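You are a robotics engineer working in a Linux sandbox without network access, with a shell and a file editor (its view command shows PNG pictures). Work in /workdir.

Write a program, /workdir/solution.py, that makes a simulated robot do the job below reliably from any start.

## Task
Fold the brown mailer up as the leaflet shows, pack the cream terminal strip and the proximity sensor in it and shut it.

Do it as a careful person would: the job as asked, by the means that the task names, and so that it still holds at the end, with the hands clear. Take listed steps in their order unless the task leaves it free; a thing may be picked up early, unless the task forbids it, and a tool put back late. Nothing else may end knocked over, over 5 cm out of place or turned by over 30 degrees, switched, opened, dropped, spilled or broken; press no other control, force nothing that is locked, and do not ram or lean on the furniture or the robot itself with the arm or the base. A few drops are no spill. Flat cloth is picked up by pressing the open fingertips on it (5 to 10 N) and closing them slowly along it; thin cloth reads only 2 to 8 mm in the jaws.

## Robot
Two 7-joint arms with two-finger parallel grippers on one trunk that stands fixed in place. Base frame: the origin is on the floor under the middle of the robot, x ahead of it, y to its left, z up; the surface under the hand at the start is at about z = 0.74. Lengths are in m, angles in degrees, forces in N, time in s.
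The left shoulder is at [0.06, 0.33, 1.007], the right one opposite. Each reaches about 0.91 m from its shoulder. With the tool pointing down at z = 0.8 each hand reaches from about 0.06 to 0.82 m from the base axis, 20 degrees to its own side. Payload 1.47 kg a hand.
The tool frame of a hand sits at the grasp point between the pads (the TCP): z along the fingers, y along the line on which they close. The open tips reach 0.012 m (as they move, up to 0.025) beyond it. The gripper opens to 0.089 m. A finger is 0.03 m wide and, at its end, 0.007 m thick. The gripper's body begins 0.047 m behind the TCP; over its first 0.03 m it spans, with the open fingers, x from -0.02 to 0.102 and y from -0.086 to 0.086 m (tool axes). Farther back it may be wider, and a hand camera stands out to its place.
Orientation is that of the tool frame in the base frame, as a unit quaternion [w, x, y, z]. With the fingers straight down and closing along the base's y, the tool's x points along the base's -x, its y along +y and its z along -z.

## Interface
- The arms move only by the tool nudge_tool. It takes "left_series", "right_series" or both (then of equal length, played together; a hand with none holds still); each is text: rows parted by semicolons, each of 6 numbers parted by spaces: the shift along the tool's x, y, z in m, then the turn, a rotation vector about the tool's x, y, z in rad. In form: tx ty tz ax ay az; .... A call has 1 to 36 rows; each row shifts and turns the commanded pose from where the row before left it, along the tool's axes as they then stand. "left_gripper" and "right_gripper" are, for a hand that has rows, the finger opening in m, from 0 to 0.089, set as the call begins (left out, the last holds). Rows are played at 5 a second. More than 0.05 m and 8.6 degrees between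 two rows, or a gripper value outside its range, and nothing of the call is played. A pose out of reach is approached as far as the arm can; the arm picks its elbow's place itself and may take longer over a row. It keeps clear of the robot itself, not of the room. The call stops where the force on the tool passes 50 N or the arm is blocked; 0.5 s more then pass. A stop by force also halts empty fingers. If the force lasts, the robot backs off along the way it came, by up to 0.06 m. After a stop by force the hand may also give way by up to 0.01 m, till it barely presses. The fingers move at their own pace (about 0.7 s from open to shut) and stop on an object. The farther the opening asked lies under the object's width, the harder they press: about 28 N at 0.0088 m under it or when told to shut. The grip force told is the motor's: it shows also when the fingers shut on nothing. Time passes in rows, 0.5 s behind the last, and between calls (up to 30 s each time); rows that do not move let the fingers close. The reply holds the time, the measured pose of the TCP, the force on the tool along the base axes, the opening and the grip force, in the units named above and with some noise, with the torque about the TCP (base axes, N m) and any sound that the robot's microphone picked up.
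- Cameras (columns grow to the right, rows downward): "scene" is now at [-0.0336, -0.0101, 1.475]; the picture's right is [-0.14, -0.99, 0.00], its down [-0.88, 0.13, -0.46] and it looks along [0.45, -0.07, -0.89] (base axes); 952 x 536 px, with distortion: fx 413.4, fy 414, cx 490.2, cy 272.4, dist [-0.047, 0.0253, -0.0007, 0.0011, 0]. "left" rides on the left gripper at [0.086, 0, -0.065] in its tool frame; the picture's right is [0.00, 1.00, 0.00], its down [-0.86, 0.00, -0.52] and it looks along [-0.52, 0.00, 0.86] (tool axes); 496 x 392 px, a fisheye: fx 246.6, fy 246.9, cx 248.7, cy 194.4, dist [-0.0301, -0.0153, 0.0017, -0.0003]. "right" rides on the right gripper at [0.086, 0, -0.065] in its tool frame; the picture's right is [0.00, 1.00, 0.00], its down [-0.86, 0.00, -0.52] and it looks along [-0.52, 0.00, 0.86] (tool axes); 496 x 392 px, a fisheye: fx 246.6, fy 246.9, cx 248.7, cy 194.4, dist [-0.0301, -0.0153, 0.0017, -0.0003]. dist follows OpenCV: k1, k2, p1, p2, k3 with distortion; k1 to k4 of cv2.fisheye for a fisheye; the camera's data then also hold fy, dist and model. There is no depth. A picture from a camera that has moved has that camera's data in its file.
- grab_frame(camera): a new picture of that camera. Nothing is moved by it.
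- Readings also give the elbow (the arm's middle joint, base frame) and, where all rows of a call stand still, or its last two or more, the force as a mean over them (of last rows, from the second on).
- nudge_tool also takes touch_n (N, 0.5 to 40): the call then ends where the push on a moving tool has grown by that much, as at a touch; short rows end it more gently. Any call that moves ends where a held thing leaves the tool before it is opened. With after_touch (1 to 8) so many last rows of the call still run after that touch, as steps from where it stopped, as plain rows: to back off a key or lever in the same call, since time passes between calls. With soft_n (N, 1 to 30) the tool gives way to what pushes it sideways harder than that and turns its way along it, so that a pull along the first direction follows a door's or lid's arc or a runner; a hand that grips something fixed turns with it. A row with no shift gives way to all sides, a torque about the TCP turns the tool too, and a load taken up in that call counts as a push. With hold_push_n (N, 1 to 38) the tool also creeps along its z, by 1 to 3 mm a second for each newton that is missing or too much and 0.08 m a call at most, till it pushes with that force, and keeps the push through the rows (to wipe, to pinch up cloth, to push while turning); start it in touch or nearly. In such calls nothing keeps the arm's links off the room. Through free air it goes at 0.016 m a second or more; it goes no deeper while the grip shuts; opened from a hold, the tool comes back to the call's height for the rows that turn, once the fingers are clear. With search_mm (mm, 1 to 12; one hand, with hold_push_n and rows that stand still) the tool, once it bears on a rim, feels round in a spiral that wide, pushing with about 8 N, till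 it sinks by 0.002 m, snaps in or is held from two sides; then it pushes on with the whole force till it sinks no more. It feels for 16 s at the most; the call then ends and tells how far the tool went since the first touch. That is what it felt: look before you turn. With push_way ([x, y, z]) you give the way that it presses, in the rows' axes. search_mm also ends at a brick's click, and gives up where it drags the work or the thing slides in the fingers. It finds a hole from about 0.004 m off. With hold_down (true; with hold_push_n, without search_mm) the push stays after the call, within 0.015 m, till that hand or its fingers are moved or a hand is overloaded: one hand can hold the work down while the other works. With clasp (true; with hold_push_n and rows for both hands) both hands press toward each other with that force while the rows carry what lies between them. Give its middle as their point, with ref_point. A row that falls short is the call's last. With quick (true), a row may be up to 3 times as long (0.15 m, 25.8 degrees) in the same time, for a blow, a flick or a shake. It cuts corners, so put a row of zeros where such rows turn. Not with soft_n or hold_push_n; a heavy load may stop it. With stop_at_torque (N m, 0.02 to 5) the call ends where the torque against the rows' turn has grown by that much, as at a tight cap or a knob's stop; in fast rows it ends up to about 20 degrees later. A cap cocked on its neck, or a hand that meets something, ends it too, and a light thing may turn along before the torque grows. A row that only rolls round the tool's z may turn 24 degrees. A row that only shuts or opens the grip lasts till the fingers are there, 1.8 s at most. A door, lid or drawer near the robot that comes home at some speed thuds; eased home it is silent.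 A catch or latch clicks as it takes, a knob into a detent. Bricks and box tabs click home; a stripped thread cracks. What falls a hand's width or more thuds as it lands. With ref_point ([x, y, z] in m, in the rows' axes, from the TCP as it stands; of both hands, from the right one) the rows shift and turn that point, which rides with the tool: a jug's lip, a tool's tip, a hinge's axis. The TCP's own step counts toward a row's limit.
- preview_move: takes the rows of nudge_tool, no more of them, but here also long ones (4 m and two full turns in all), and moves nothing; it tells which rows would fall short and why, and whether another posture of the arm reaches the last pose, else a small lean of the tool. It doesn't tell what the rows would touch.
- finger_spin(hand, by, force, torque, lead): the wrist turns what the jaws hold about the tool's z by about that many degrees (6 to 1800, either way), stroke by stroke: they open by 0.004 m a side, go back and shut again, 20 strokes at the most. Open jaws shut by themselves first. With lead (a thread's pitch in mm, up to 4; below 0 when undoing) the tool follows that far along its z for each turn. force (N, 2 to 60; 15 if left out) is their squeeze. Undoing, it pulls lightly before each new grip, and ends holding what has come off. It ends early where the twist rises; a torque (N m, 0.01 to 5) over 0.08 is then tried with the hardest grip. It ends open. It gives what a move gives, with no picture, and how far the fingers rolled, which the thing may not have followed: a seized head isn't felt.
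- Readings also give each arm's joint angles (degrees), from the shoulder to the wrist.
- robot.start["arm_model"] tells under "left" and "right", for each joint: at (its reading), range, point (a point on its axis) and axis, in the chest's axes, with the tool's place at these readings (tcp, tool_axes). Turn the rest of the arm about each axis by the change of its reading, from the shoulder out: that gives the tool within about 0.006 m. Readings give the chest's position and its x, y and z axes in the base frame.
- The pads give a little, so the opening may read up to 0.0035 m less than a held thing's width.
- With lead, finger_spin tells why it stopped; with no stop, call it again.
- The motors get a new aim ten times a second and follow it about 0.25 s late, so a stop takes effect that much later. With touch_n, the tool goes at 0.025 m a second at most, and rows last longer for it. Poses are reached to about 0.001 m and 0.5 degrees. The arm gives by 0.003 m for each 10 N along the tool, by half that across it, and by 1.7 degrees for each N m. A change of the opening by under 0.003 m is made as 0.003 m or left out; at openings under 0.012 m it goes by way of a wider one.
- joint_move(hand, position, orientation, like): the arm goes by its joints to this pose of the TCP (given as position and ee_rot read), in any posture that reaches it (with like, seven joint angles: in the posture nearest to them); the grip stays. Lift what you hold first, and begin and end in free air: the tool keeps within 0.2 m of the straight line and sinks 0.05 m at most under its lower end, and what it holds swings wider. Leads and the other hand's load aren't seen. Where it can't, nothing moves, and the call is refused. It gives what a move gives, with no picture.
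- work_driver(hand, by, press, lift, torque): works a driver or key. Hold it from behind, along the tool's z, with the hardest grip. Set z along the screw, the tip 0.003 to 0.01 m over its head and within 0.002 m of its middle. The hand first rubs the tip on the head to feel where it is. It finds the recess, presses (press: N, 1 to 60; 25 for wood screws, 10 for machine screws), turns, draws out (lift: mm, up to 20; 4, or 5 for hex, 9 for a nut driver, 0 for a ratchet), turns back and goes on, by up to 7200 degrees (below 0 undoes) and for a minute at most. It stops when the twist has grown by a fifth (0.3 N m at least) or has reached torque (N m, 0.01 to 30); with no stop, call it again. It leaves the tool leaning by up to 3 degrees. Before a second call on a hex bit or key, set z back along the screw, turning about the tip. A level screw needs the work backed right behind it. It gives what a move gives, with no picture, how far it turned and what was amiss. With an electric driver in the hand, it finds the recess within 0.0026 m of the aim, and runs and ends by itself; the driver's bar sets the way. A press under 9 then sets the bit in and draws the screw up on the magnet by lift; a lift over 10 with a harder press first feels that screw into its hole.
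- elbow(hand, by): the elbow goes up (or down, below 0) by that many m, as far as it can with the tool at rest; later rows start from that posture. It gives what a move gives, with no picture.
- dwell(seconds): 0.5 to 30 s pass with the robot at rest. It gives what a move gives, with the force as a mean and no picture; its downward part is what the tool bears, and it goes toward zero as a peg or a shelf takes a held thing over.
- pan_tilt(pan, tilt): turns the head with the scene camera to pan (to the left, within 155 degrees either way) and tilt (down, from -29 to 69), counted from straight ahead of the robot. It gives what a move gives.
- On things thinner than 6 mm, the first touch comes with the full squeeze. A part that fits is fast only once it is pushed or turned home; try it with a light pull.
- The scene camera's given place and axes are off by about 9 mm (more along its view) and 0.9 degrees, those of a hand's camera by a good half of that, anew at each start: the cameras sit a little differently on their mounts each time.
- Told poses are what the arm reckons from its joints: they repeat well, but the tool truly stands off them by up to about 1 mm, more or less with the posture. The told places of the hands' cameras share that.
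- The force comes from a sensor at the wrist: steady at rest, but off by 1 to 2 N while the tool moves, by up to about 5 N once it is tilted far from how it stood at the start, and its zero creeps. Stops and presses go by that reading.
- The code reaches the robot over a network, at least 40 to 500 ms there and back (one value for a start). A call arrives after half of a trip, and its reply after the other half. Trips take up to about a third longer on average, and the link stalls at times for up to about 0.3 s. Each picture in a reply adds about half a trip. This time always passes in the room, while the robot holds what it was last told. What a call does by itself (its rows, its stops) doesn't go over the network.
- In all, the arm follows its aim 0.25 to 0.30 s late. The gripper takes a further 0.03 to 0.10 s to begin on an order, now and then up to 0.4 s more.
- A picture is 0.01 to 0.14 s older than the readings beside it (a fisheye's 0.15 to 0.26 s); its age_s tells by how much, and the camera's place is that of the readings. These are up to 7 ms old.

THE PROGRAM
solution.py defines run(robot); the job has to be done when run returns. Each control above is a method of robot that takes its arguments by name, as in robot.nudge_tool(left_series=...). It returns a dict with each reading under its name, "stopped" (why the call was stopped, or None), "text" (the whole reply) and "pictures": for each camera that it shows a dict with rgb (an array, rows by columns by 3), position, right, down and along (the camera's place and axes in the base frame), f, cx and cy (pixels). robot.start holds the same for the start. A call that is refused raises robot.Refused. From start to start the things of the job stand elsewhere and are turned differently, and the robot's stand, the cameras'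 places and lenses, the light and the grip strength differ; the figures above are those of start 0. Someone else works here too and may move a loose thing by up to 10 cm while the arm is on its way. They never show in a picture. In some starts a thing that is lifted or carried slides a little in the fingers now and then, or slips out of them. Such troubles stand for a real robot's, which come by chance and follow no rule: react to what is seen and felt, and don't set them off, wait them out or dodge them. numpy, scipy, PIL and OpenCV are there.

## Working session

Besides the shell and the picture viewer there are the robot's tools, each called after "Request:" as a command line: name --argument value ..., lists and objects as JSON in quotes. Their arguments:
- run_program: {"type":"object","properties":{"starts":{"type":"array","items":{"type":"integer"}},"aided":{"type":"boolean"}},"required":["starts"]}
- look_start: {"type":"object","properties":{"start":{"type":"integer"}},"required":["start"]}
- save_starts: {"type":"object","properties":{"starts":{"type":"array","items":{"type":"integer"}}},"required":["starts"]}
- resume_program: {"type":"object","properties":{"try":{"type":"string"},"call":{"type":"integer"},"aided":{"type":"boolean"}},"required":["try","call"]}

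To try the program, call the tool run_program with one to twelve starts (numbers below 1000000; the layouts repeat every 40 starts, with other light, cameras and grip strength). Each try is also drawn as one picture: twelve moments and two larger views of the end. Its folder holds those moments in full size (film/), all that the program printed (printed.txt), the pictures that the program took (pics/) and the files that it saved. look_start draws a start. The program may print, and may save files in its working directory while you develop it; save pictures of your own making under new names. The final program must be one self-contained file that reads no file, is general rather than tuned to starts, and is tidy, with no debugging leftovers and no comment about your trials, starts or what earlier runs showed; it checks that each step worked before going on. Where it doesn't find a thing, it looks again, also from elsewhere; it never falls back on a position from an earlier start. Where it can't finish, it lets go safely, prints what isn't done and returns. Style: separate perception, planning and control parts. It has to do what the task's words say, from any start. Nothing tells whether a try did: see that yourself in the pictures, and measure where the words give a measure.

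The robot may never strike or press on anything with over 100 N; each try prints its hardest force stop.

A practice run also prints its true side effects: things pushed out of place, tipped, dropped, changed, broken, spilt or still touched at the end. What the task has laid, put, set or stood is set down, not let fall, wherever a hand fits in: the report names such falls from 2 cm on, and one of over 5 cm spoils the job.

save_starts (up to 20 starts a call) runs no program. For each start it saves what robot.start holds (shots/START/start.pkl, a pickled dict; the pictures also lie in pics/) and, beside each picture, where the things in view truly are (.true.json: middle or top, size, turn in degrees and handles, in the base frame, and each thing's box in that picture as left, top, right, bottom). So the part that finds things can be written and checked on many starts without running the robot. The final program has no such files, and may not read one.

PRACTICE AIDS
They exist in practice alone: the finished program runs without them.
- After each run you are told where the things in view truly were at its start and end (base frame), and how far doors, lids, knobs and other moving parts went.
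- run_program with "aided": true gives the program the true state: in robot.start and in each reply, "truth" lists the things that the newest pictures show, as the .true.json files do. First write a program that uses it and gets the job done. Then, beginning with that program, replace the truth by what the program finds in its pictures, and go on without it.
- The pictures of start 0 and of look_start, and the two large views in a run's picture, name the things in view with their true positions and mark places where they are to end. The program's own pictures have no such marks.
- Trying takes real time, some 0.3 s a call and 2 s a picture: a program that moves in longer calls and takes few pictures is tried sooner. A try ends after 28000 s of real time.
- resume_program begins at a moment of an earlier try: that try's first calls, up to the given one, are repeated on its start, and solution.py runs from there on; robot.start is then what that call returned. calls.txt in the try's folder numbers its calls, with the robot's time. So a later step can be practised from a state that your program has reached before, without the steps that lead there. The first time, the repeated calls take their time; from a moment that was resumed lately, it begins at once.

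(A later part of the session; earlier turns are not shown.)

```bash
cd /workdir; cp solution.py dev/final_v2.py; sed -n '250,366p' runs/058_start176/calls.txt | awk '{printf "%s:%s ", $1, substr($4,1,5)}'; echo; ls runs/058_start176/pics | grep png | tail -45 | tr '\n' ' '; echo; sed -n '180,224p' runs/058_start165/calls.txt | awk '{printf "%s:%s:%s ", $1, $2, substr($4,1,5)}'; echo;  ls runs/058_start165/pics | grep png | tail -8 | tr '\n' ' '; ls runs/058_start165/film
```

```text
250:nudge 251:joint 252:nudge 253:nudge 254:dwell 255:grab_ 256:nudge 257:grab_ 258:grab_ 259:joint 260:nudge 261:nudge 262:dwell 263:grab_ 264:nudge 265:nudge 266:nudge 267:nudge 268:grab_ 269:dwell 270:grab_ 271:nudge 272:nudge 273:nudge 274:nudge 275:nudge 276:nudge 277:grab_ 278:nudge 279:nudge 280:joint 281:nudge 282:nudge 283:dwell 284:grab_ 285:nudge 286:grab_ 287:grab_ 288:joint 289:joint 290:nudge 291:nudge 292:dwell 293:grab_ 294:nudge 295:nudge 296:nudge 297:nudge 298:grab_ 299:dwell 300:grab_ 301:nudge 302:nudge 303:nudge 304:nudge 305:nudge 306:nudge 307:grab_ 308:nudge 309:nudge 310:joint 311:nudge 312:nudge 313:dwell 314:grab_ 315:nudge 316:grab_ 317:grab_ 318:joint 319:nudge 320:nudge 321:dwell 322:grab_ 323:nudge 324:nudge 325:grab_ 326:grab_ 327:joint 328:nudge 329:nudge 330:dwell 331:grab_ 332:nudge 333:nudge 334:grab_ 335:grab_ 336:joint 337:nudge 338:nudge 339:dwell 340:grab_ 341:nudge 342:nudge 343:grab_ 344:grab_ 345:joint 346:nudge 347:nudge 348:dwell 349:grab_ 350:nudge 351:nudge 352:grab_ 353:grab_ 354:joint 355:nudge 356:nudge 357:dwell 358:grab_ 359:nudge 360:nudge 361:nudge 362:nudge 363:nudge 364:nudge 365:nudge 366:nudge 
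134_scene.png 150_scene.png 157_scene.png 161_scene.png 178_scene.png 182_scene.png 189_scene.png 232_scene.png 236_scene.png 270_scene.png 271_scene.png 272_scene.png 273_scene.png 279_left.png 285_scene.png 292_left.png 294_scene.png 295_scene.png 300_left.png 305_scene.png 307_left.png 314_scene.png 321_left.png 323_scene.png 324_scene.png 330_right.png 335_scene.png 337_right.png 344_scene.png 351_right.png 353_scene.png 354_scene.png 359_right.png 362_scene.png 363_scene.png 368_right.png 371_scene.png 372_scene.png 377_right.png 380_scene.png 381_scene.png 386_right.png 389_scene.png 390_scene.png 395_right.png 
180:566.0:nudge 181:567.4:nudge 182:570.4:nudge 183:571.9:nudge 184:573.7:nudge 185:575.2:nudge 186:578.0:nudge 187:579.5:nudge 188:582.3:nudge 189:584.1:nudge 190:585.8:nudge 191:588.7:nudge 192:595.3:joint 193:597.0:nudge 194:600.2:nudge 195:600.6:grab_ 196:603.0:nudge 197:604.8:nudge 198:605.9:nudge 199:606.3:grab_ 200:610.4:joint 201:612.1:nudge 202:614.9:nudge 203:617.8:nudge 204:620.1:nudge 205:623.7:nudge 206:627.0:nudge 207:629.2:nudge 208:634.3:nudge 209:647.2:dwell 210:649.0:nudge 211:650.7:nudge 212:652.4:nudge 213:653.8:nudge 214:655.4:nudge 215:657.2:nudge 216:660.9:nudge 217:662.5:nudge 218:664.0:nudge 219:666.8:nudge 220:670.1:nudge 221:671.7:nudge 222:673.5:nudge 223:676.2:nudge 224:678.8:nudge 
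154_scene.png 161_scene.png 165_scene.png 181_scene.png 185_scene.png 192_scene.png 231_scene.png 235_scene.png 00_0s.png
01_29s.png
02_61s.png
03_107s.png
04_164s.png
05_228s.png
06_298s.png
07_381s.png
08_480s.png
09_538s.png
10_601s.png
11_679s.png
```

```bash
cd /workdir; cat src/d_ways.py
```

```text
# ======================================================================================
# Planning: the ways of the tool, in the mailer's frame
#
# A way is a dict of legs, each a list of poses, in the order in which they are travelled.
# ======================================================================================

NEAR, OUTWARD, FAR, INWARD = 0, -90, 180, 90
NEAR_JAW = np.array([-1, 0, 0])
FINGER_END = np.array([(x, y, z) for x in (-15, 15) for y, z in ((0, 0), (4, 0), (7, -4))], float)
BACK_CREASE = np.array([HALF_DEPTH, 0, CARD / 2])
UPRIGHT = {"front": 90, "back": 90}
OVERBEND = 144
FULL_OPENING = 88.0


def aim(side, camera, lean=0.0, pitch=0.0):
    """Fingers down with the camera on the named side; the wrist leans outward and pitches toward the lid."""
    return rx(-side * lean) @ ry(pitch) @ rz(side * camera) @ np.diag([-1.0, 1.0, -1.0])


def finger_length(opening):
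    """How far the fingertips, which swing on links, reach beyond the TCP."""
    return 24.5 + np.sqrt(55 ** 2 - (opening / 2 - 9) ** 2) - np.sqrt(55 ** 2 - 9 ** 2)


def tips_at(point, rotation, opening=0.0, jaw=(0, 0, 0)):
    """The pose with the middle between the fingertips at a point, or else the tip that lies toward jaw."""
    offset = (0, np.sign(rotation[:, 1] @ jaw) * opening / 2, finger_length(opening))
    return pose_of(np.asarray(point) - rotation @ offset, rotation)


def pushing(panel, spot, folds, rotation, opening=0.0):
    """The pose in which the shut fingers, or the near one of the open, touch a spot on a panel's outside."""
    pose = panel_poses(folds)[panel]
    signs = [np.sign(rotation[:, 1] @ NEAR_JAW)] if opening else [-1, 1]
    corners = np.vstack([FINGER_END * (1, sign, 1) for sign in signs])
    sunk = (corners @ rotation.T @ pose[:3, 2]).max()
    return tips_at(apply(pose, (*spot, -sunk)), rotation, opening, NEAR_JAW)


def pinching(panel, spot, folds, rotation):
    """The pose that pinches a spot; the rotation is the tool's for the panel standing upright."""
    pose = panel_poses(folds)[panel]
    return tips_at(apply(pose, (*spot, CARD / 2)), pose[:3, :3] @ ry(90 * np.sign(spot[0])) @ rotation)


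def ways_to_survey(side):
    """Three places from which a hand's camera sees the blank from different sides."""
    return [{f"view {camera}": [tips_at((0, side * 50, 240), aim(side, camera, 12), FULL_OPENING)]
             for camera in (25, 110, 195)}]


def way_to_press(point, rotation):
    """Down with shut fingers on a point."""
    pose = tips_at(point, rotation)
    pose = shifted(pose, (0, 0, abs(rotation[2, :2]) @ (15, 4)))
    return {"approach": [shifted(pose, (0, 0, 60)), shifted(pose, (0, 0, 12))], "touch": [shifted(pose, (0, 0, -6))],
            "leave": [shifted(pose, (0, 0, 60))]}


def ways_to_hold_back_wall(side):
    return [way_to_press((98, side * 8, CARD), aim(side, FAR, lean, pitch)) for pitch, lean in ((16, 25), (10, 25), (6, 35))]


def ways_to_hold_outer_wall(side):
    return [way_to_press((0, side * 143, CARD), aim(side, OUTWARD, 30))]


def ways_to_hold_wall_top(side):
    return [way_to_press((-32, side * 87.5, SIDE_HEIGHT), aim(side, FAR, 45))]


LIFT_OPENING, SCOOP_OPENING = 60, 70
LIFT_ANGLES = (0, 10, 24, 38, 52)
LIFT_RETURN, RAISED = 36, 88
DRAWN_BACK = (-25, 0, 0)
UNHELD = "lay"


def front_edge(tilt):
    """The middle of the front wall's free edge when the floor is tilted up about the back crease."""
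    return apply(about(BACK_CREASE, ry(tilt)), (-FRONT_EDGE, 0, CARD / 2))


def front_pinch(side, camera, tilt, wall, lean=15):
    """The pinch on the front wall, which stands at the angle wall while the floor is tilted."""
    pose = pinching("front", (-HALF_DEPTH - 31, side * 27), {"front": wall - tilt}, aim(side, camera, lean))
    return about(BACK_CREASE, ry(tilt)) @ pose


def way_to_drag(side, camera, goal):
    """Drags the mailer by its upright front wall to the pose goal and overbends that wall there."""
    def pinch(wall):
        return goal @ front_pinch(side, camera, 0, wall)

    laid = shifted(front_pinch(side, camera, 0, RAISED), DRAWN_BACK)
    return {"drag": [shifted(pose, (0, 0, 3)) for pose in (laid, pinch(RAISED))] + [pinch(RAISED)],
            "bend": [pinch(wall) for wall in span(RAISED, OVERBEND, 4)],
            "ease": [pinch(wall) for wall in span(OVERBEND, 87, 4)],
            "leave": [shifted(pinch(87), (-4, 0, 60))]}


def ways_to_lift(side, goal):
    """Lifts the front edge by friction, gets a pad behind it, pinches the wall and rocks the floor down."""
    def way(camera):
        def pad(x, z):
            return tips_at((x, side * 27, z), aim(side, camera, pitch=-5), LIFT_OPENING, NEAR_JAW)

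        def rub(tilt):
            return shifted(pad(-FRONT_EDGE, 0), front_edge(tilt) - front_edge(0))

        def scoop(tilt):
            rotation = aim(side, camera, pitch=-15)
            point = front_edge(tilt) + (-2, side * 27, 0) + (12 + tilt / 4.5) * rotation[:, 2]
            return tips_at(point, rotation, SCOOP_OPENING, NEAR_JAW)

        legs = {"approach": [pad(-108, 60), pad(-108, 12)], "touch": [pad(-108, -3)],
                "seat": [pad(-108, 8), pad(-125, 8), pad(-125, 0), pad(-FRONT_EDGE - 1, 0)]}
        for low, high in zip(LIFT_ANGLES, LIFT_ANGLES[1:]):
            legs[f"lift {high}"] = [rub(tilt) for tilt in np.linspace(low, high, 11)[1:]]
        behind = shifted(scoop(10), (-14, 0, 0))
        return {**legs,
                "lower": [rub(tilt) for tilt in span(LIFT_ANGLES[-1], LIFT_RETURN, 2)],
                "free": [shifted(rub(LIFT_RETURN), (-45, 0, 5))],
                "scoop": [shifted(behind, (0, 0, 80)), behind] + [scoop(tilt) for tilt in span(7, 74, 3)],
                "pinch": [front_pinch(side, camera, RAISED, RAISED, 0)],
                "rock": [front_pinch(side, camera, tilt, RAISED, (RAISED - tilt) * 15 / (RAISED - 45))
                         for tilt in span(RAISED, 45, 3)],
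                UNHELD: [shifted(front_pinch(side, camera, tilt, RAISED), DRAWN_BACK) for tilt in range(45, -1, -3)],
                **way_to_drag(side, camera, goal)}

    return [way(OUTWARD), way(INWARD)]


def ways_to_bend_back_wall(side, rest):
    """Hooks behind the tuck's edge, brings the lid upright, slides down behind it and overbends the wall."""
    def way(camera, lean, swing):
        def hook(angle):
            edge = BACK_CREASE + ry(-angle) @ (TUCK_EDGE - HALF_DEPTH, side * 35, 0)
            swung = rz(side * swing * np.clip((85 - angle) / 40, 0, 1))
            rotation = ry(max(0, angle - 70) / 2) @ swung @ aim(side, camera, lean)
            return tips_at(edge + (8 + abs(rotation[0, :2]) @ (15, 5), 0, -26), rotation)

        def push(angle, radius, pitch):
            return pushing("back", (HALF_DEPTH + radius, side * 10), {"back": angle}, ry(pitch) @ aim(side, camera, lean))

        first = hook(rest - 7)
        return {"approach": [shifted(first, (-40, side * 140, 70)), shifted(first, (0, side * 110, 15)), first],
                "raise": [hook(angle) for angle in span(rest - 7, 100, 3)] + [push(105, 180, 15), push(106, 52, 15)],
                "bend": [push(angle, 52, 15 - (angle - 106) / 2) for angle in span(106, OVERBEND, 3)],
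                "ease": [push(angle, 52, 15 - (angle - 106) / 2) for angle in span(OVERBEND, 106, 4)]
                + [push(106, 190, 15)] + [shifted(hook(angle), (0, 0, -8)) for angle in span(106, 70, 4)],
                "leave": [shifted(hook(70), (5, 0, 60))]}

    return [way(camera, lean, swing) for lean, swing in ((20, 0), (35, 22)) for camera in (OUTWARD, INWARD)]


def ways_to_pinch_front(side, wall):
    def pinch(angle, radius):
        return pinching("front", (-HALF_DEPTH - radius, side * 27), {"front": angle}, aim(side, OUTWARD, 20))

    return [{"approach": [pinch(wall, 110), pinch(wall, 30)], "set": [pinch(89.5, 29.5)], "leave": [pinch(87, 110)]}]


def ways_to_pinch_tuck(side, wall):
    """Straddles the tuck's edge, draws the leaning lid upright and pinches the tuck."""
    def straddle(angle, radius, pitch=0):
        point = BACK_CREASE + ry(-angle) @ (radius, side * 40, 0)
        return tips_at(point, aim(side, OUTWARD, 20, pitch))

    over = shifted(straddle(wall, 200, -5), (5, 0, 0))
    return [{"approach": [shifted(over, (0, 0, 55)), over] + [straddle(angle, 195) for angle in span(wall, 89, 3)],
             "set": [straddle(92, 193, -2)], "leave": [straddle(88, 262)]}]


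def ways_to_fold_ears(side, folds):
    """Sweeps each ear round, at first by its far end, where the hand keeps clear of the lid's wing."""
    legs, outside = {}, (0, side * 55, 22)
    for wall, end, swing in (("back", 1, 15), ("front", -1, 0)):
        ear, rotation = f"{NAME[side]} {wall} ear", rz(side * swing) @ aim(side, NEAR, 55)

        def push(angle):
            spot = (end * (HALF_DEPTH + 26), side * (EAR_Y + np.interp(angle, (25, 85), (41, 30))))
            return pushing(ear, spot, {**folds, ear: angle}, rotation)

        legs[f"bend {wall}"] = [shifted(push(-20), outside)] + [push(angle) for angle in span(-26, 148, 6)]
        legs[f"ease {wall}"] = [push(angle) for angle in span(148, 70, 8)] + [shifted(push(70), outside)]
    return [legs]


def rolled(side, pose, angle):
    """A hand's pose once it has tipped the mailer, about the crease on its own side, by an angle."""
    return shifted(about(np.array([0, side * 95.0, CARD / 2]), rx(-side * angle)) @ pose, (0, 0, min(angle / 4, 1.5)))


TIPPED = 13
# The inner fingertip's y and z and the hand's lean; while the wall is rolled in, the opening comes first.
OVER_THE_WALL = ((142, 98, 50), (97, 110, 42), (68, 104, 34), (50, 88, 27), (42, 68, 20))
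ROLL_IN = ((60, 41, 52, 18), (55, 44, 46, 15), (49, 48, 40, 12), (42, 54, 33, 9), (35, 61, 27.5, 6),
           (29, 67, 24, 3), (23, 72.5, 23.5, 0), (17, 78.5, 24.5, 0), (4, 87.8, 26.5, 0))


def ways_to_roll_in(side):
    """Raises a side wall from below, rolls its inner wall in between the jaws and presses it home."""
    def way(camera, x, pitch):
        def tip(y, z, lean, opening=0):
            rotation = aim(side, camera, lean, pitch)
            return tips_at((x, side * y, z), rotation, opening, (0, -side, 0))

        def top(z):
            return shifted(tip(89.8, z, 0), (-x - 15, 0, -15 * cos_sin(pitch)[1]))

        return {"approach": [tip(255, 100, 55), tip(255, 48, 55)],
                "under": [tip(196, 44, 55), tip(192, 52, 55)],
                "raise": [tip(172, 77, 55), tip(140, 98, 50)],
                "over": [tip(y, z, lean, ROLL_IN[0][0]) for y, z, lean in OVER_THE_WALL],
                "roll": [tip(y, z, lean, opening) for opening, y, z, lean in ROLL_IN],
                "clear": [tip(89.8, 88, 0), top(80)], "press": [top(58)], "leave": [top(110)]}

    return [way(NEAR, -5, -10), way(FAR, -20, -20)]


def ways_to_scan(side):
    """Two places from which a hand's camera sees the table beside the mailer."""
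    return [{f"view {y}": [tips_at((0, side * y, 270), aim(side, OUTWARD), FULL_OPENING)] for y in (330, 200)}]


def fouls(pose, opening, points):
    """How many of some points lie within the hand's outline."""
    x, y, z = apply(np.linalg.inv(pose), points).T
    fingers = (abs(x) < 18) & (abs(y) < opening / 2 + np.interp(z, (-55, -30, -15), (55, 25, 14))) & (-70 < z) & (z < 26)
    body = (np.hypot(x / 0.8, y) < 52) & (z < -45)
    camera = (-60 < x) & (x < 112) & (abs(y) < 23) & (-126 < z) & (z < -60)
    return (fingers | body | camera).sum()


def lies_clear(part, foot):
    """Whether a part on the mailer's floor leaves room for the tuck and the wings to come down."""
    x, y, _ = part.corners(foot).T
    return -HALF_DEPTH + 6 < x.min() and x.max() < HALF_DEPTH + 3 and abs(y).max() < WING_Y - 6


def place_for(part, packed):
    """Where across the floor to lay a part, with room for a finger between it and the other one."""
    taken = [y for other, foot in packed.items() if other != part for y in other.corners(foot)[:, 1]]

    def room(y):
        return min(max(min(taken) - y, y - max(taken)), part.width / 2 + 16) if taken else 0

    return max(range(-50, 51), key=lambda y: room(y) - abs(y - 23 * part.side) / 100)


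def shift_away_from(foot):
    """How far sideways the mailer has to go for a hand to get at a part beside it; zero if there is room."""
    x, y = foot[:2, 3]
    return y - np.copysign(200, y) if abs(x) < 140 and abs(y) < 175 else 0


def grasp_of(part):
    """The tool's pose over the spot by which a part is held; the part lies along x, with the camera toward -x."""
    return tips_at((0, 0, 5.5), aim(LEFT, NEAR, pitch=-12), part.width)


def ways_to_pack(side, part, foot, opening, place, folds):
    """Takes a part that lies at the pose foot, by either end, and lays it near the back wall, at a place across the floor.

    With no place given, it is only laid beside the mailer, the other way round, to be taken anew.
    """
    def way(end):
        take = foot @ pose_of((part.grip_at, 0, 0), rz(90 - 90 * end)) @ grasp_of(part)
        aside = pose_of((-15, side * 195, 0), rz(180 * (place is None))) @ grasp_of(part)
        out = side * max(250, side * take[1, 3])
        legs = {"hover": [shifted(take, (0, 0, height)) for height in (230, 115)],
                "take": [shifted(take, (0, 0, 30)), take], "lift": [shifted(take, (0, 0, 87))],
                "bring": [shifted(take, (0, out - take[1, 3], 87)), shifted(aside, (0, side * 55, 87))],
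                "put aside": [shifted(aside, (0, 0, height)) for height in (87, -5)]}
        if place is None:
            return legs
        lay = shifted(grasp_of(part), (HALF_DEPTH - 10.5 - part.length / 2, place, CARD))
        return {**legs, "carry": [shifted(lay, (0, 0, 84))], "lower": [shifted(lay, (0, 0, -5))],
                "leave": [shifted(lay, (-2, 0, 40)), shifted(lay, (-12, 0, 110))]}

    def fouling(way):
        poses = densify(way["hover"][0], way["take"] + way["lift"] + way["bring"], 25, 10)
        return sum(fouls(pose, opening, points) for pose in poses)

    points = np.vstack(Mailer(0, 0, 0, folds).rims((CARD / 2,))) - (0, 0, TABLE_Z)
    points = points[points[:, 2] > 3 * CARD]
    ways = sorted((way(1), way(-1)), key=fouling)
    return [way for way in ways if not fouling(way)] or ways[:1]


def ways_to_look_inside(side):
    return [{"view": [tips_at((-10, -side * 55, 255), aim(side, OUTWARD), FULL_OPENING)]}]


WING_OPENING = 56
WING_SQUEEZE = ((36, 50), (20, 52), (0, 55))


def ways_to_fold_wing(side):
    """Sweeps a wing round with the near finger and squeezes it against the lid."""
    rotation, wing = aim(side, INWARD, 78), f"{NAME[side]} wing"

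    def push(angle):
        return pushing(wing, (178, side * (WING_Y + 40)), {**UPRIGHT, wing: angle}, rotation, WING_OPENING)

    def jaws(x, y, opening):
        return tips_at((x, side * y, 123 + (y - 48) / 5), rotation, opening)

    return [{"bend": [shifted(push(-20), (0, side * 45, 10))] + [push(angle) for angle in span(-25, 135, 5)],
             "squeeze": [jaws(x, 48, opening) for opening, x in WING_SQUEEZE],
             "leave": [jaws(50, 50, 24), jaws(50, 110, 24), jaws(55, 160, 24)]}]


def ways_to_fold_tuck(side, folds):
    def pinch(angle, y=50, lying=UPRIGHT):
        return pinching("tuck", (TUCK_CREASE + 44, side * y), {**lying, "tuck": angle}, aim(side, OUTWARD, 86))

    return [{"approach": [pinch(0, 130, folds), pinch(0, 50, folds)], "set": [shifted(pinch(0), (0, 0, -1))],
             "bend": [pinch(angle) for angle in span(0, 122, 4)],
             "ease": [pinch(angle) for angle in span(122, 74, 4)], "leave": [pinch(74, 140)]}]


STRADDLE_OPENING, TUCKED_IN = 50, 69
STRADDLE_LEANS = (0, -13, 15)


def ways_to_lower_lid(side, start=0, leans=STRADDLE_LEANS):
    """Straddles the corner of lid and tuck, bends the tuck in and lowers the lid till the tuck is inside."""
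    def way(lean):
        def push(lid, tuck, radius=43):
            rotation = ry(10 + 0.62 * max(0, tuck - 90) - 0.9 * lid) @ aim(side, OUTWARD, lean)
            return pushing("tuck", (TUCK_CREASE + radius, side * 25), {**UPRIGHT, "lid": lid, "tuck": tuck},
                           rotation, STRADDLE_OPENING)

        last = push(TUCKED_IN, 114, 38)
        return {"approach": [shifted(push(start, 55), (0, 0, 50)), push(start, 55)],
                "bend": [push(start, tuck) for tuck in span(55, 114, 4)],
                "lower": [push(lid, 114, 43 - max(0, lid - 64)) for lid in span(start, TUCKED_IN, 2.5)],
                "leave": [shifted(last, (-10, 0, 10)), shifted(last, (-48, side * 20, 75))]}

    return [way(lean) for lean in leans]


def ways_to_press_lid(side):
    """Comes from the top of the side wall, takes the lid over from the other hand and presses it home."""
    def push(lid):
        rotation = ry(90 - lid) @ aim(side, FAR, 35)
        return pushing("lid", (TUCK_CREASE - 15, side * 50), {**UPRIGHT, "lid": lid}, rotation)

    return [{"approach": [tips_at((-32, side * 115, 105), aim(side, FAR, 45)),
                          tips_at((-30, side * 110, 135), aim(side, FAR, 35)), push(54)],
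             "take over": [push(lid) for lid in span(54, 74, 2)], "press": [push(lid) for lid in span(74, 96, 2)],
             "leave": [shifted(push(90), (0, 0, 50))]}]


def ways_to_look_at_lid(side):
    return [{"view": [tips_at((-10, side * 170, 170), aim(side, OUTWARD, 20), FULL_OPENING)]}]
```

```bash
cd /workdir; cat > /tmp/m.py <<'E'
from PIL import Image, ImageDraw
import numpy as np
names=['295_scene','307_left','321_left','324_scene','330_right','337_right','354_scene','359_right']
W,H=420,300
im=Image.new('RGB',(4*W,2*H))
for i,n in enumerate(names):
    p=Image.open(f'runs/058_start176/pics/{n}.png').convert('RGB')
    if 'scene' in n: p=p.crop((280,60,700,360))
    p=p.resize((W,H)); p=Image.fromarray((255*(np.array(p)/255)**.75).astype('uint8')); ImageDraw.Draw(p).text((5,5),n,fill=(255,0,0))
    im.paste(p,(i%4*W,i//4*H))
im.save('/tmp/m.png')
E
python3 /tmp/m.py
```

```text
(no output)
```

View /tmp/m.png

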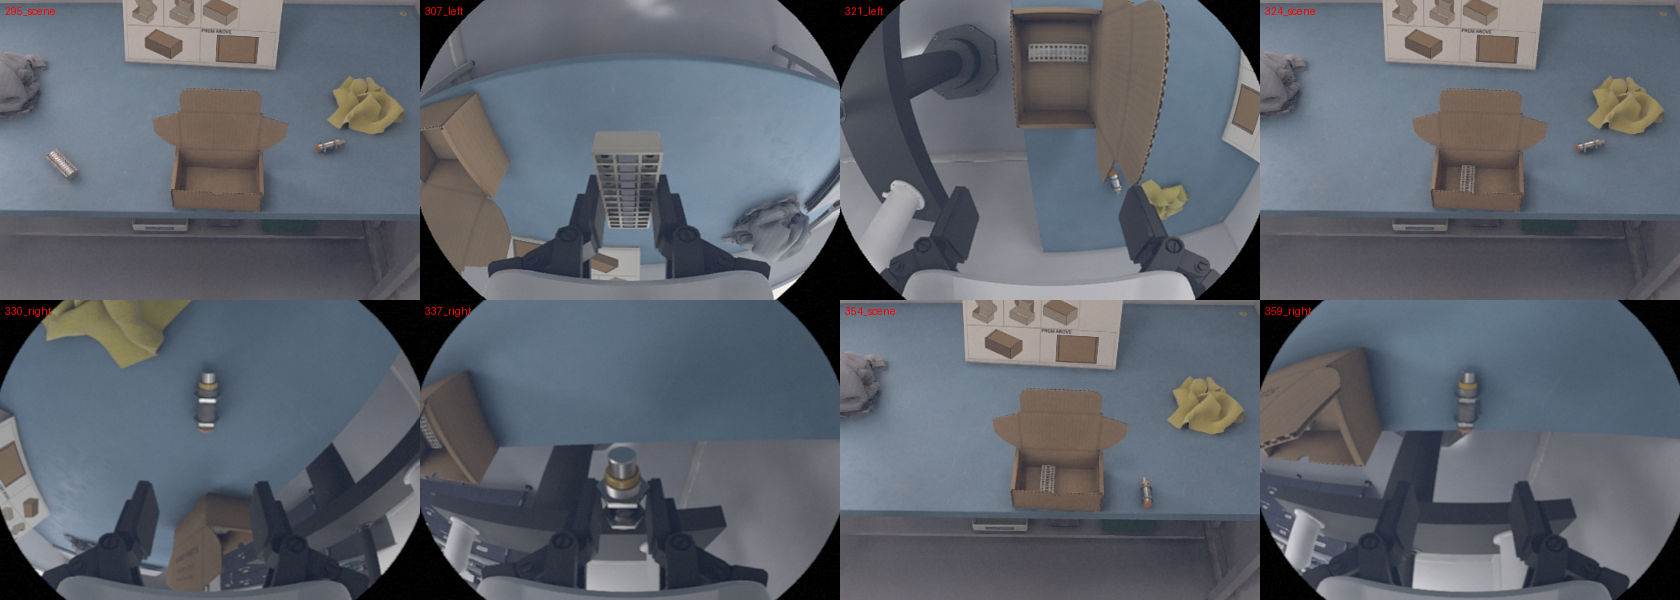

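```bash
cd /workdir; sed -n '60,203p' src/e_postures.py; cat src/f_control.py
```

```text
        return rotation @ self.tool[:3, 3] + shift, rotation @ self.tool[:3, :3], np.stack(points, 1), np.stack(axes, 1)

    def solve(self, joints, pose, rounds):
        """Moves postures to a pose by the least turn of the joints, as the robot does; also gives their miss."""
        for left in range(rounds, -1, -1):
            position, rotation, points, axes = self.chain(joints)
            miss = np.c_[pose[..., :3, 3] - position, 300 * rotvec(pose[..., :3, :3] @ rotation.transpose(0, 2, 1))]
            if not left:
                return joints, np.linalg.norm(miss, axis=1)
            effect = np.concatenate([np.cross(axes, position[:, None] - points), 300 * axes], axis=2)
            damped = effect.transpose(0, 2, 1) @ effect + 20 * np.eye(6)
            change = np.degrees(effect @ np.linalg.solve(damped, miss[..., None]))[..., 0]
            change /= np.maximum(1, abs(change).max(axis=1, keepdims=True) / 20)
            joints = np.clip(joints + change, *self.limits.T)

    def postures(self, pose):
        """A spread of the postures that reach a pose without the upper arm twisted round."""
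        seeds = [(shoulder, 20, twist, 100, forearm, 70, roll) for shoulder in range(-90, 91, 30)
                 for twist in (-70, -25, 25, 70) for forearm in (-60, 60) for roll in (-110, 0, 110)]
        joints, miss = self.solve(np.array(seeds, float), pose, 25)
        joints = joints[(miss < 1) & (abs(joints[:, 2]) < 85)]
        return joints[np.unique(np.round(joints / 25), axis=0, return_index=True)[1]]

    def balls(self, joints):
        """The middles of the balls, of ARM_RADII, that stand for the arm from the upper arm to the camera."""
        position, rotation, points, axes = self.chain(joints)
        shoulder, upper, elbow, wrist = points[:, 0], points[:, 2], points[:, 3], points[:, 4]
        fore = wrist + axes[:, 4] * ((elbow - wrist) * axes[:, 4]).sum(axis=1, keepdims=True)
        hand = [position + rotation @ spot for spot in ((0, 0, -247), (0, 0, -175), (0, 0, -100), (0, 0, -35), (88, 0, -82))]
        return np.stack([(shoulder + upper) / 2, upper, elbow, 0.8 * fore + 0.2 * wrist, 0.55 * fore + 0.45 * wrist,
                         0.3 * fore + 0.7 * wrist, wrist, *hand], axis=1)


@dataclass(frozen=True)
class Option:
    """A way, with the arm's posture at home as it sets out and its posture at work, before it leaves."""
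    cost: float
    way: dict
    at_home: np.ndarray
    at_work: np.ndarray


def least_cost(options):
    return min((option.cost for option in options), default=np.inf)


class Planner:
    """Chooses among ways, and the posture in which to begin one, by following them through in thought."""

    def __init__(self, start):
        self.arms = {side: Arm(start, side) for side in NAME}
        self.room, self.middle = (-650.0, 650.0), 0.0
        posts = [((*arm.points[0, :2], 68.0), TABLE_Z + 290) for arm in self.arms.values()] + [(HEAD_POST, TABLE_Z + 760)]
        self.body = np.array([(x, y, z, radius) for (x, y, radius), top in posts for z in np.arange(TABLE_Z, top, 55)])

    def home(self, side, rotation):
        """The hand's pose out at its own side, where the arm can change its posture freely."""
        y = np.clip(side * max(300, side * self.middle + 390), self.room[0] + 240, self.room[1] - 240)
        return pose_of((*((410, y) + 120 * rotation[:2, 2]), TABLE_Z + 320), rotation)

    def balls(self, side, joints):
        """The balls (x, y, z, radius) that stand for an arm in one posture."""
        return np.c_[self.arms[side].balls(joints[None])[0], ARM_RADII]

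    def wants(self, side, joints, other):
        """How much too near postures come to the body, the other arm, the table and its ends, and the joints' limits."""
        arm = self.arms[side]
        balls = arm.balls(joints)

        def clearance(things, first):
            distance = np.linalg.norm(balls[:, first:, None] - things[:, :3], axis=3)
            return (distance - ARM_RADII[first:, None] - things[:, 3]).min(axis=(1, 2))

        low, high = self.room
        inside = (np.minimum(balls[..., 1] - low, high - balls[..., 1]) - ARM_RADII).min(axis=1)
        height = (balls[:, :7, 2] - ARM_RADII[:7]).min(axis=1) - TABLE_Z
        margin = np.minimum(joints - arm.limits[:, 0], arm.limits[:, 1] - joints).min(axis=1)
        return np.c_[(50 - clearance(self.body, 2)) / 25, (45 - clearance(self.balls(-side, other), 0)) / 12,
                     (40 - inside) / 20, (150 - height) / 50, (20 - margin) / 8,
                     (45 - joints[:, 3]) / 15, (25 - joints[:, 5]) / 15, (8 - fold_margin(joints)) / 3]

    def strain(self, side, joints, other):
        return (np.maximum(self.wants(side, joints, other), 0) ** 2).sum(axis=1)

    def stages(self, side, start, joints, count):
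        """Even stages from start to each of several postures, with the tool on a straight line: poses, postures, misses."""
        arm, shares = self.arms[side], np.linspace(0, 1, count + 1)[:, None, None]
        between = (start + shares * (joints - start)).reshape(-1, 7)
        position, rotation = arm.chain(between)[:2]
        first, *_, last = position.reshape(count + 1, -1, 3)
        poses = np.tile(np.eye(4), (len(between), 1, 1))
        poses[:, :3, :3], poses[:, :3, 3] = rotation, (first + shares * (last - first)).reshape(-1, 3)
        return poses, *arm.solve(between, poses, 4)

    def swing(self, side, start, joints, other):
        """The cost of going by the joints from start to each of several postures."""
        _, stages, miss = self.stages(side, start, joints, 8)
        strain = (self.strain(side, stages, other) + miss / 4).reshape(-1, len(joints))
        return strain.max(axis=0) - strain[0] + np.linalg.norm(joints - start, axis=1) / 1000

    def follow(self, side, joints, start, poses, other):
        """Takes several postures from the pose start through others: their worst strain, their travel, their ends."""
        worst, travel = np.zeros((2, len(joints)))
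        for pose in densify(start, poses, 28, 7):
            moved, miss = self.arms[side].solve(joints, pose, 3)
            travel += np.linalg.norm(moved - joints, axis=1)
            joints = moved
            worst = np.maximum(worst, self.strain(side, joints, other) + 2 * miss)
        return worst, travel, joints

    def options(self, side, ways, frame, start, others):
        """The options for going one of the ways from the posture start, best first; earlier ways are liked better.

        others tells how the other arm stands, from which leg on; None names the way out from home.
        The arm never takes up a posture exactly, so each counts as the worst of itself and two neighbours.
        """
        arm, found = self.arms[side], []
        for number, way in enumerate(ways):
            legs = {name: [frame @ pose for pose in leg] for name, leg in way.items()}
            poses = sum(legs.values(), [])
            pose, other = self.home(side, poses[0][:3, :3]), others[None]
            at_home = arm.postures(pose)
            if not len(at_home):
                continue
            at_work = joints = arm.solve(np.vstack([at_home + (off, 0, 0, 0, 0, 0, 0) for off in (0, -8, 8)]), pose, 3)[0]
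            costs, worst = np.tile(self.swing(side, start, at_home, other), 3) + number / 2, 0
            for name, leg in {**legs, "home": [self.home(side, poses[-1][:3, :3])]}.items():
                other, at_work = others.get(name, other), joints if name == "leave" else at_work
                strain, travel, joints = self.follow(side, joints, pose, leg, other)
                costs, worst, pose = costs + travel / 600, np.maximum(worst, strain), leg[-1]
            costs = (costs + worst).reshape(3, -1).max(axis=0)
            found += [Option(cost, way, *postures) for cost, *postures in zip(costs, at_home, at_work)]
        return sorted(found, key=lambda option: option.cost)

    def making_room(self, side, options, ways, frame, other):
        """The best of a holding hand's options, ranked together with what the other hand has to do beside it."""
        def cost(holding, parked):
            return least_cost(self.options(-side, ways, frame, other, {None: holding, UNHELD: parked}))

        ranked, unhindered = [], options and cost(options[0].at_home, options[0].at_home)
        for option in options[:10]:
            if option.cost + unhindered + 1.5 < least_cost(ranked):
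                ranked.append(replace(option, cost=option.cost + cost(option.at_work, option.at_home)))
        return sorted(ranked, key=lambda option: option.cost)


# ======================================================================================
# Control
# ======================================================================================

ROWS_A_CALL = 36


class Rig:
    """Turns poses into the robot's calls and keeps its latest readings."""

    def __init__(self, robot):
        self.robot, self.readings, self.clicks = robot, robot.start, 0
        self.aims = {side: self.pose(side) for side in NAME}

    def read(self, side, name):
        return np.array(self.readings[f"{NAME[side]}_{name}"])

    def pose(self, side):
        w, x, y, z = self.read(side, "ee_rot")
        return pose_of(1000 * self.read(side, "position"), Rotation.from_quat([x, y, z, w]).as_matrix())

    def opening(self, side):
        return 1000 * float(self.read(side, "opening"))

    def force(self, side):
        return self.read(side, "wrist_force")

    def joints(self, side):
        return self.read(side, "joint angles")

    def call(self, control, **arguments):
        """Runs one of the robot's controls and gives why it stopped, or None."""
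        try:
            self.readings = getattr(self.robot, control)(**arguments)
        except self.robot.Refused as refusal:
            raise Failed(f"the robot refused {control}: {refusal}") from refusal
        self.clicks += sum(line.count("click") for line in self.readings["text"].splitlines() if line.startswith("heard"))
        return self.readings["stopped"]

    def picture(self, camera):
        return self.robot.grab_frame(camera=camera)["pictures"][camera]

    def wait(self, seconds):
        self.call("dwell", seconds=seconds)

    def settle(self, side):
        """Reckons further rows from where the tool is measured to be."""
        self.aims[side] = self.pose(side)

    def play(self, side, poses, grip=None, **options):
        """Plays one row for each pose and gives why the hand stopped, or None."""
        if grip is not None:
            options[f"{NAME[side]}_gripper"] = grip / 1000
        for first in range(0, len(poses), ROWS_A_CALL):
            part = poses[first:first + ROWS_A_CALL]
            steps = [np.linalg.solve(before, after) for before, after in zip([self.aims[side]] + part, part)]
            rows = [" ".join(f"{value:.6f}" for value in (*step[:3, 3] / 1000, *rotvec(step[:3, :3]))) for step in steps]
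            stopped = self.call("nudge_tool", **{f"{NAME[side]}_series": "; ".join(rows)}, **options)
            self.aims[side] = part[-1]
            if "out of reach" in self.readings["text"]:
                stopped = stopped or (gap(self.pose(side), part[-1])[0] > 10 and "the pose is out of reach")
                self.settle(side)
            if stopped:
                self.settle(side)
                return stopped
        return None

    def move(self, side, poses, grip=None, step=20.0, turn_step=6.0):
        """Goes through poses. A flap that leaves the open jaws is no reason to stop."""
        way = densify(self.aims[side], poses, step, turn_step)
        for _ in range(3):
            stopped = self.play(side, way, grip)
            if not stopped:
                return
            if "left the tool" not in stopped:
                break
            nearest = int(np.argmin([sum(gap(self.aims[side], pose)) for pose in way]))
            way = densify(self.aims[side], way[nearest:], step + 1, turn_step + 1)
        raise Failed(f"the {NAME[side]} hand was held up: {stopped}")

    def grip(self, side, opening):
        self.play(side, [self.aims[side]] * 2, opening)

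    def touch(self, side, poses, force, step=2.5):
        """Goes gently through poses till the push has grown by force; tells whether it did."""
        return bool(self.play(side, densify(self.aims[side], poses, step, 3), touch_n=force))

    def push(self, side, poses, force, way, **options):
        """Plays rows while the tool keeps up a push along a way given in the base frame."""
        along = self.aims[side][:3, :3].T @ way / np.linalg.norm(way)
        return self.play(side, poses, hold_push_n=float(force), push_way=along.tolist(), **options)

    def press_down(self, side, force):
        """Keeps pressing down where the tool is, while the other hand works."""
        self.push(side, [self.aims[side]] * 5, force, (0, 0, -1), hold_down=True)
        self.settle(side)

    def swing(self, side, pose, joints):
        """Goes to a pose by the joints, into the posture nearest to the one given."""
        x, y, z, w = Rotation.from_matrix(pose[:3, :3]).as_quat().tolist()
        stopped = self.call("joint_move", hand=NAME[side], position=(pose[:3, 3] / 1000).tolist(),
                            orientation=[w, x, y, z], like=joints.tolist())
        self.settle(side)
        if stopped:
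            raise Failed(f"the {NAME[side]} arm was held up: {stopped}")


class Trip:
    """A hand on a way, which is laid out in a frame."""

    def __init__(self, rig, side, way, frame):
        self.rig, self.side, self.way, self.frame = rig, side, way, frame

    def poses(self, *legs):
        return [self.frame @ pose for leg in legs for pose in self.way[leg]]

    def go(self, *legs, **options):
        self.rig.move(self.side, self.poses(*legs), **options)

    def grip(self, opening):
        """Sets the jaws and gives the opening that they come to."""
        self.rig.grip(self.side, opening)
        return self.rig.opening(self.side)

    def touch(self, leg, force):
        """Feels along a leg; gives how far above its end the touch came, or None."""
        poses = self.poses(leg)
        if self.rig.touch(self.side, poses, force):
            return self.rig.pose(self.side)[2, 3] - poses[-1][2, 3]
        return None
```

```bash
cd /workdir; python3 - <<'E'
from PIL import Image
import numpy as np
a=Image.open('runs/058_start165/film/11_679s.png').convert('RGB'); b=Image.open('runs/058_start165/film/10_601s.png').convert('RGB'); print(a.size)
c=Image.open('runs/058_start165/pics/235_scene.png').convert('RGB').crop((330,100,750,400))
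H=420
ims=[i.resize((int(i.width*H/i.height),H)) for i in (c,b,a)]
im=Image.new('RGB',(sum(i.width for i in ims),H)); x=0
for i in ims: im.paste(i,(x,0)); x+=i.width
im.save('/tmp/m.png'); print(im.size)
E
```

```text
(640, 400)
(1932, 420)
```

View /tmp/m.png

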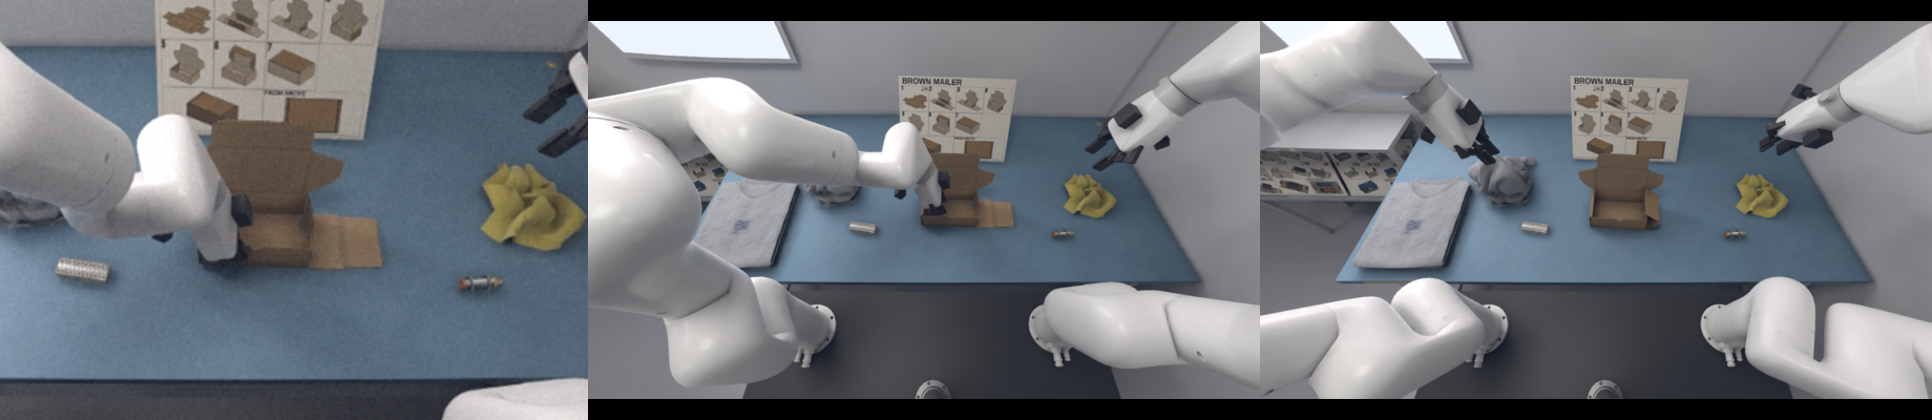

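```bash
cd /workdir; cat dev/hook.py; cat dev/c; sed -n 60,110p dev/dry.py | cut -c1-220
```

```text
# ---- dev only
import pickle, sys, time, base64, traceback
np.set_printoptions(suppress=True, precision=1, linewidth=200)
SHORT = {'front wall':'F','back wall':'B','left front ear':'lfe','right front ear':'rfe','left back ear':'lbe','right back ear':'rbe','left outer wall':'lo','right outer wall':'ro','left wall top':'lt','right wall top':'rt','left inner wall':'li','right inner wall':'ri','lid':'lid','left lid wing':'lw','right lid wing':'rw','tuck flap':'tuck'}
class D: job = None; lines = []; truth = {}; states = {}; shown = {}; n = 0; base = 0; pics = []; joints = []
def log(*a): D.lines.append(' '.join(str(v) for v in a))
def take(rep):
    for t in rep.get('truth') or []: D.truth[t['name']] = t
def tstate(full=False):
    m = D.truth.get('brown mailer')
    if not m: return ''
    s = 'T(%.0f %.0f z%.0f y%.1f t%.0f)' % (1000 * m['centre'][0], 1000 * m['centre'][1], 1000 * m['centre'][2] - 741, (m['yaw'] + 180) % 180 - 90, m['tilt'])
    for k, v in SHORT.items():
        t = D.truth.get('brown mailer ' + k)
        if t and (abs(t['now'] - D.shown.get(v, 0)) > 1.5 or (full and abs(t['now']) > 1.5)):
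            s += ' %s=%.0f' % (v, t['now']); D.shown[v] = t['now']
    for k in ('cream terminal strip', 'proximity sensor'):
        t = D.truth.get(k)
        if t and (np.abs(np.array(t['centre']) - D.shown.get(k, 0)).max() > .0025):
            s += ' %s(%.0f %.0f z%.0f y%.0f t%.0f)' % (k.split()[-1], *(1000 * np.array(t['centre']) - (0, 0, 740)), t['yaw'], t['tilt']); D.shown[k] = np.array(t['centre'])
    return s
def where():
    names = []
    f = sys._getframe(2)
    while f and len(names) < 9:
        me = f.f_locals.get('self')
        if isinstance(me, Trip) and f.f_code.co_name in ('go', 'touch'): names.append('+'.join(f.f_locals.get('legs') or [f.f_locals.get('leg')]))
        elif isinstance(me, Job): names.append(f.f_code.co_name); break
        f = f.f_back
    return '/'.join(reversed(names))
_call = Rig.call
def call(self, control, **a):
    try: r = _call(self, control, **a)
    except Failed as f: log('REFUSED', f); raise
    finally: D.n += 1
    take(self.readings)
    side = LEFT if ('left_series' in a or a.get('hand') == 'left') else RIGHT if ('right_series' in a or a.get('hand') == 'right') else getattr(D, 'side', LEFT)
    D.side = side
    p = self.pose(side); tip = apply(p, (0, 0, finger_length(min(self.opening(side), 89))))
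    fr = D.job.mailer.frame if D.job and D.job.mailer else np.eye(4)
    heard = [l for l in self.readings['text'].splitlines() if l.startswith('heard')]
    log('%3d %5.0fs %-26s %s %-4s p%s o%.1f f%s' % (D.base + D.n, self.readings['time_s'], where(), NAME[side][0], control[:4], apply(np.linalg.inv(fr), tip), self.opening(side), fr[:3, :3].T @ self.force(side)), tstate(), ('STOP ' + str(r)[:60]) if r else '', *heard)
    D.joints.append((D.base + D.n, side, self.joints(side).round().tolist()))
    if 'out of reach' in self.readings['text']: log('       REACH', self.joints(LEFT), self.joints(RIGHT), [l for l in self.readings['text'].splitlines() if 'reach' in l])
    return r
Rig.call = call
def picture(self, camera):
    rep = self.robot.grab_frame(camera=camera); D.n += 1; take(rep)
    D.pics.append((D.base + D.n, camera, {k: (cv2.imencode('.jpg', np.asarray(v), [1, 97, cv2.IMWRITE_JPEG_SAMPLING_FACTOR, cv2.IMWRITE_JPEG_SAMPLING_FACTOR_444])[1] if k == 'rgb' else v) for k, v in rep['pictures'][camera].items()}, dict(D.truth), D.job.mailer, where(), {s: (self.pose(s), self.opening(s)) for s in NAME}))
    return rep['pictures'][camera]
Rig.picture = picture
_find = Job.find_mailer
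def find(self, *a, **k):
    t = time.process_time(); r = _find(self, *a, **k); m = self.mailer; T = D.truth.get('brown mailer')
    err = ' err(%.1f %.1f %.1f)' % (m.x - 1000 * T['centre'][0], m.y - 1000 * T['centre'][1], m.yaw - ((T['yaw'] + 180) % 180 - 90)) if T else ''
    log('%3d    FIND %.1f %.1f %.1f moved %.1f%s ag %.2f cpu %.1f' % (D.base + D.n, m.x, m.y, m.yaw, r, err, D.ag, time.process_time() - t), ' '.join('%s=%.0f' % (c, m.folds[c]) for c in self.loose), tstate())
    return r
Job.find_mailer = find
_ag = Sight.agreement
def ag(self, *a):
    D.ag = _ag(self, *a); return D.ag
Sight.agreement = ag
_opt = Job.options
def options(self, side, ways, *a, **k):
    t = time.process_time(); o = _opt(self, side, ways, *a, **k)
    if o: log('       PLAN', NAME[side], 'way', [w is o[0].way for w in ways].index(True), 'cost %.1f' % o[0].cost, o[0].at_home.round(), 'cpu %.1f' % (time.process_time() - t))
    return o
Job.options = options
_mp = match_part
def match_part(image, plan, part, least, shade=np.asarray, ground=0.0):
    scores = []; mm = cv2.minMaxLoc
    def spy(a): r = mm(a); scores.append(r[1]); return r
    cv2.minMaxLoc = spy
    try: f = _mp(image, plan, part, -9, shade, ground)
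    finally: cv2.minMaxLoc = mm
    r = (max(scores[-11:]), f[0, 3], f[1, 3], np.degrees(np.arctan2(f[1, 0], f[0, 0]))); T = [t for k, t in D.truth.items() if k.endswith(part.name)]
    err = ' err(%.1f %.1f %.1f)' % (r[1] - 1000 * T[0]['centre'][0], r[2] - 1000 * T[0]['centre'][1], (r[3] - T[0]['yaw'] + 90) % 180 - 90) if T else ''
    log('       PART', part.name, shade.__name__, 'score %.2f at %.0f %.0f %.0f' % r, err, 'local', apply(np.linalg.inv(D.job.mailer.frame), (r[1], r[2], 740))[:2])
    return f if r[0] > least else None
_oh = Sight.overhang
def oh(self, view, grip):
    r = _oh(self, view, grip); T = [apply(np.linalg.inv(grip), 1000 * np.array(t['centre'])) for k, t in D.truth.items() if k.endswith(('strip', 'sensor'))]
    log('       OVERHANG', r, min(T, key=np.linalg.norm) if T else ''); return r
Sight.overhang = oh
def wrap(name):
    f = getattr(Job, name)
    def g(self, *a, **k):
        if name in SKIP: return
        log('==', name, a); r = f(self, *a, **k)
        m = self.mailer
        D.states[name] = (D.base + D.n, self.sight.mounts, self.sight.casts, (m.x, m.y, m.yaw, m.folds), vars(self.table), self.planner.middle, self.planner.room)
        log('== done', name, 'call', D.base + D.n, tstate(True))
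        if name == UNTIL: raise Failed('dev stop')
        return r
    setattr(Job, name, g)
STEPS = [n for n in ('survey', 'raise_front_wall', 'raise_back_wall', 'fold_sides', 'pack', 'fold_flaps', 'shut') if hasattr(Job, n)]
SKIP = STEPS[:STEPS.index(AFTER) + 1] if AFTER else []
for n in STEPS: wrap(n)
_init = Job.__init__
def init(self, robot):
    if AFTER:
        model, st = pickle.loads(base64.b64decode(STATE))
        robot.start.update({k: v for k, v in model.items() if k not in robot.start or k == 'arm_model'})
    _init(self, robot); D.job = self; take(robot.start)
    D.model = {k: robot.start[k] for k in ('arm_model', 'chest position', 'chest axes')}
    if AFTER:
        D.base, self.sight.mounts, self.sight.casts, m, t, self.planner.middle, self.planner.room = st
        self.mailer, self.table = Mailer(*m), Table(**t); self.loose = ('back',) if 'wall' in AFTER else () if AFTER == 'survey' else ('lid',)
Job.__init__ = init
_run = run
def run(robot):
    try: _run(robot)
    except Exception: log(traceback.format_exc()); print(traceback.format_exc()[-600:])
    finally:
        open('log.txt', 'w').write('\n'.join(D.lines) + '\n')
        pickle.dump((D.model, D.states), open('states.pkl', 'wb'))
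        pickle.dump([(n, c, p, t, m and (m.x, m.y, m.yaw, m.folds), w, h) for n, c, p, t, m, w, h in D.pics], open('pics.pkl', 'wb'))
        pickle.dump(D.joints, open('joints.pkl', 'wb'))
#!/bin/bash
cut -c1-${1:-200} | sed 's/ nudg / /; s/STOP stopped in row/STOP r/; s/ (left hand)//; s/ (right hand)//; s/: the force on the tool chan.*//; s/: the fo.*//; s/  */ /g'
        m=s.T['brown mailer']; s.mailer=Mailer(1000*m['centre'][0],1000*m['centre'][1],(m['yaw']+180)%180-90)
        if place: s.mailer=Mailer(*place,{'front':85,'back':40})
        s.planner.middle=s.mailer.y; s.planner.room=(-668,756); s.table=Table(s.mailer.x-150,s.planner.room,np.zeros((0,2)),np.zeros((0,2)))
        for k in NAME: s.go_home(k)
        s.fake.P=s.planner; s.fake.worst={}; s.fake.tag=''
    def find_mailer(s,*a,**k): return 0
    def look(s,*a): return None
    def fold_ear(s,*a): super().fold_ear(*a); return True
    def options(s,*a,**k):
        s.got=super().options(*a,**k); return s.got
    def set_out(s,side,ways,opening,frame=None,**k):
        f=sys._getframe(1)
        while f.f_code.co_name in('approach','hold_down','pinch'): f=f.f_back
        other=s.rig.joints(-side); s.fake.tag=f.f_code.co_name
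        try: return super().set_out(side,ways,opening,frame,**k)
        finally:
            o=s.got[0]
            s.log.append((f.f_code.co_name,NAME[side][0],[w is o.way for w in ways].index(True),o.cost,o.at_home.round(),why(s.planner,side,o,s.mailer.frame if frame is None else frame,{None:other,**(k.get('others') or {
    def show(s,tag,above=4):
        print(tag,'max %.1f'%max(l[3] for l in s.log),' '.join('%s %.0f@%s'%(t,*v) for t,v in s.fake.worst.items()),flush=True)
        for l in s.log:
            if l[3]>above: print('     %s %s way %d cost %.1f %s %s'%l,flush=True)
WORST_COST=1e9
```

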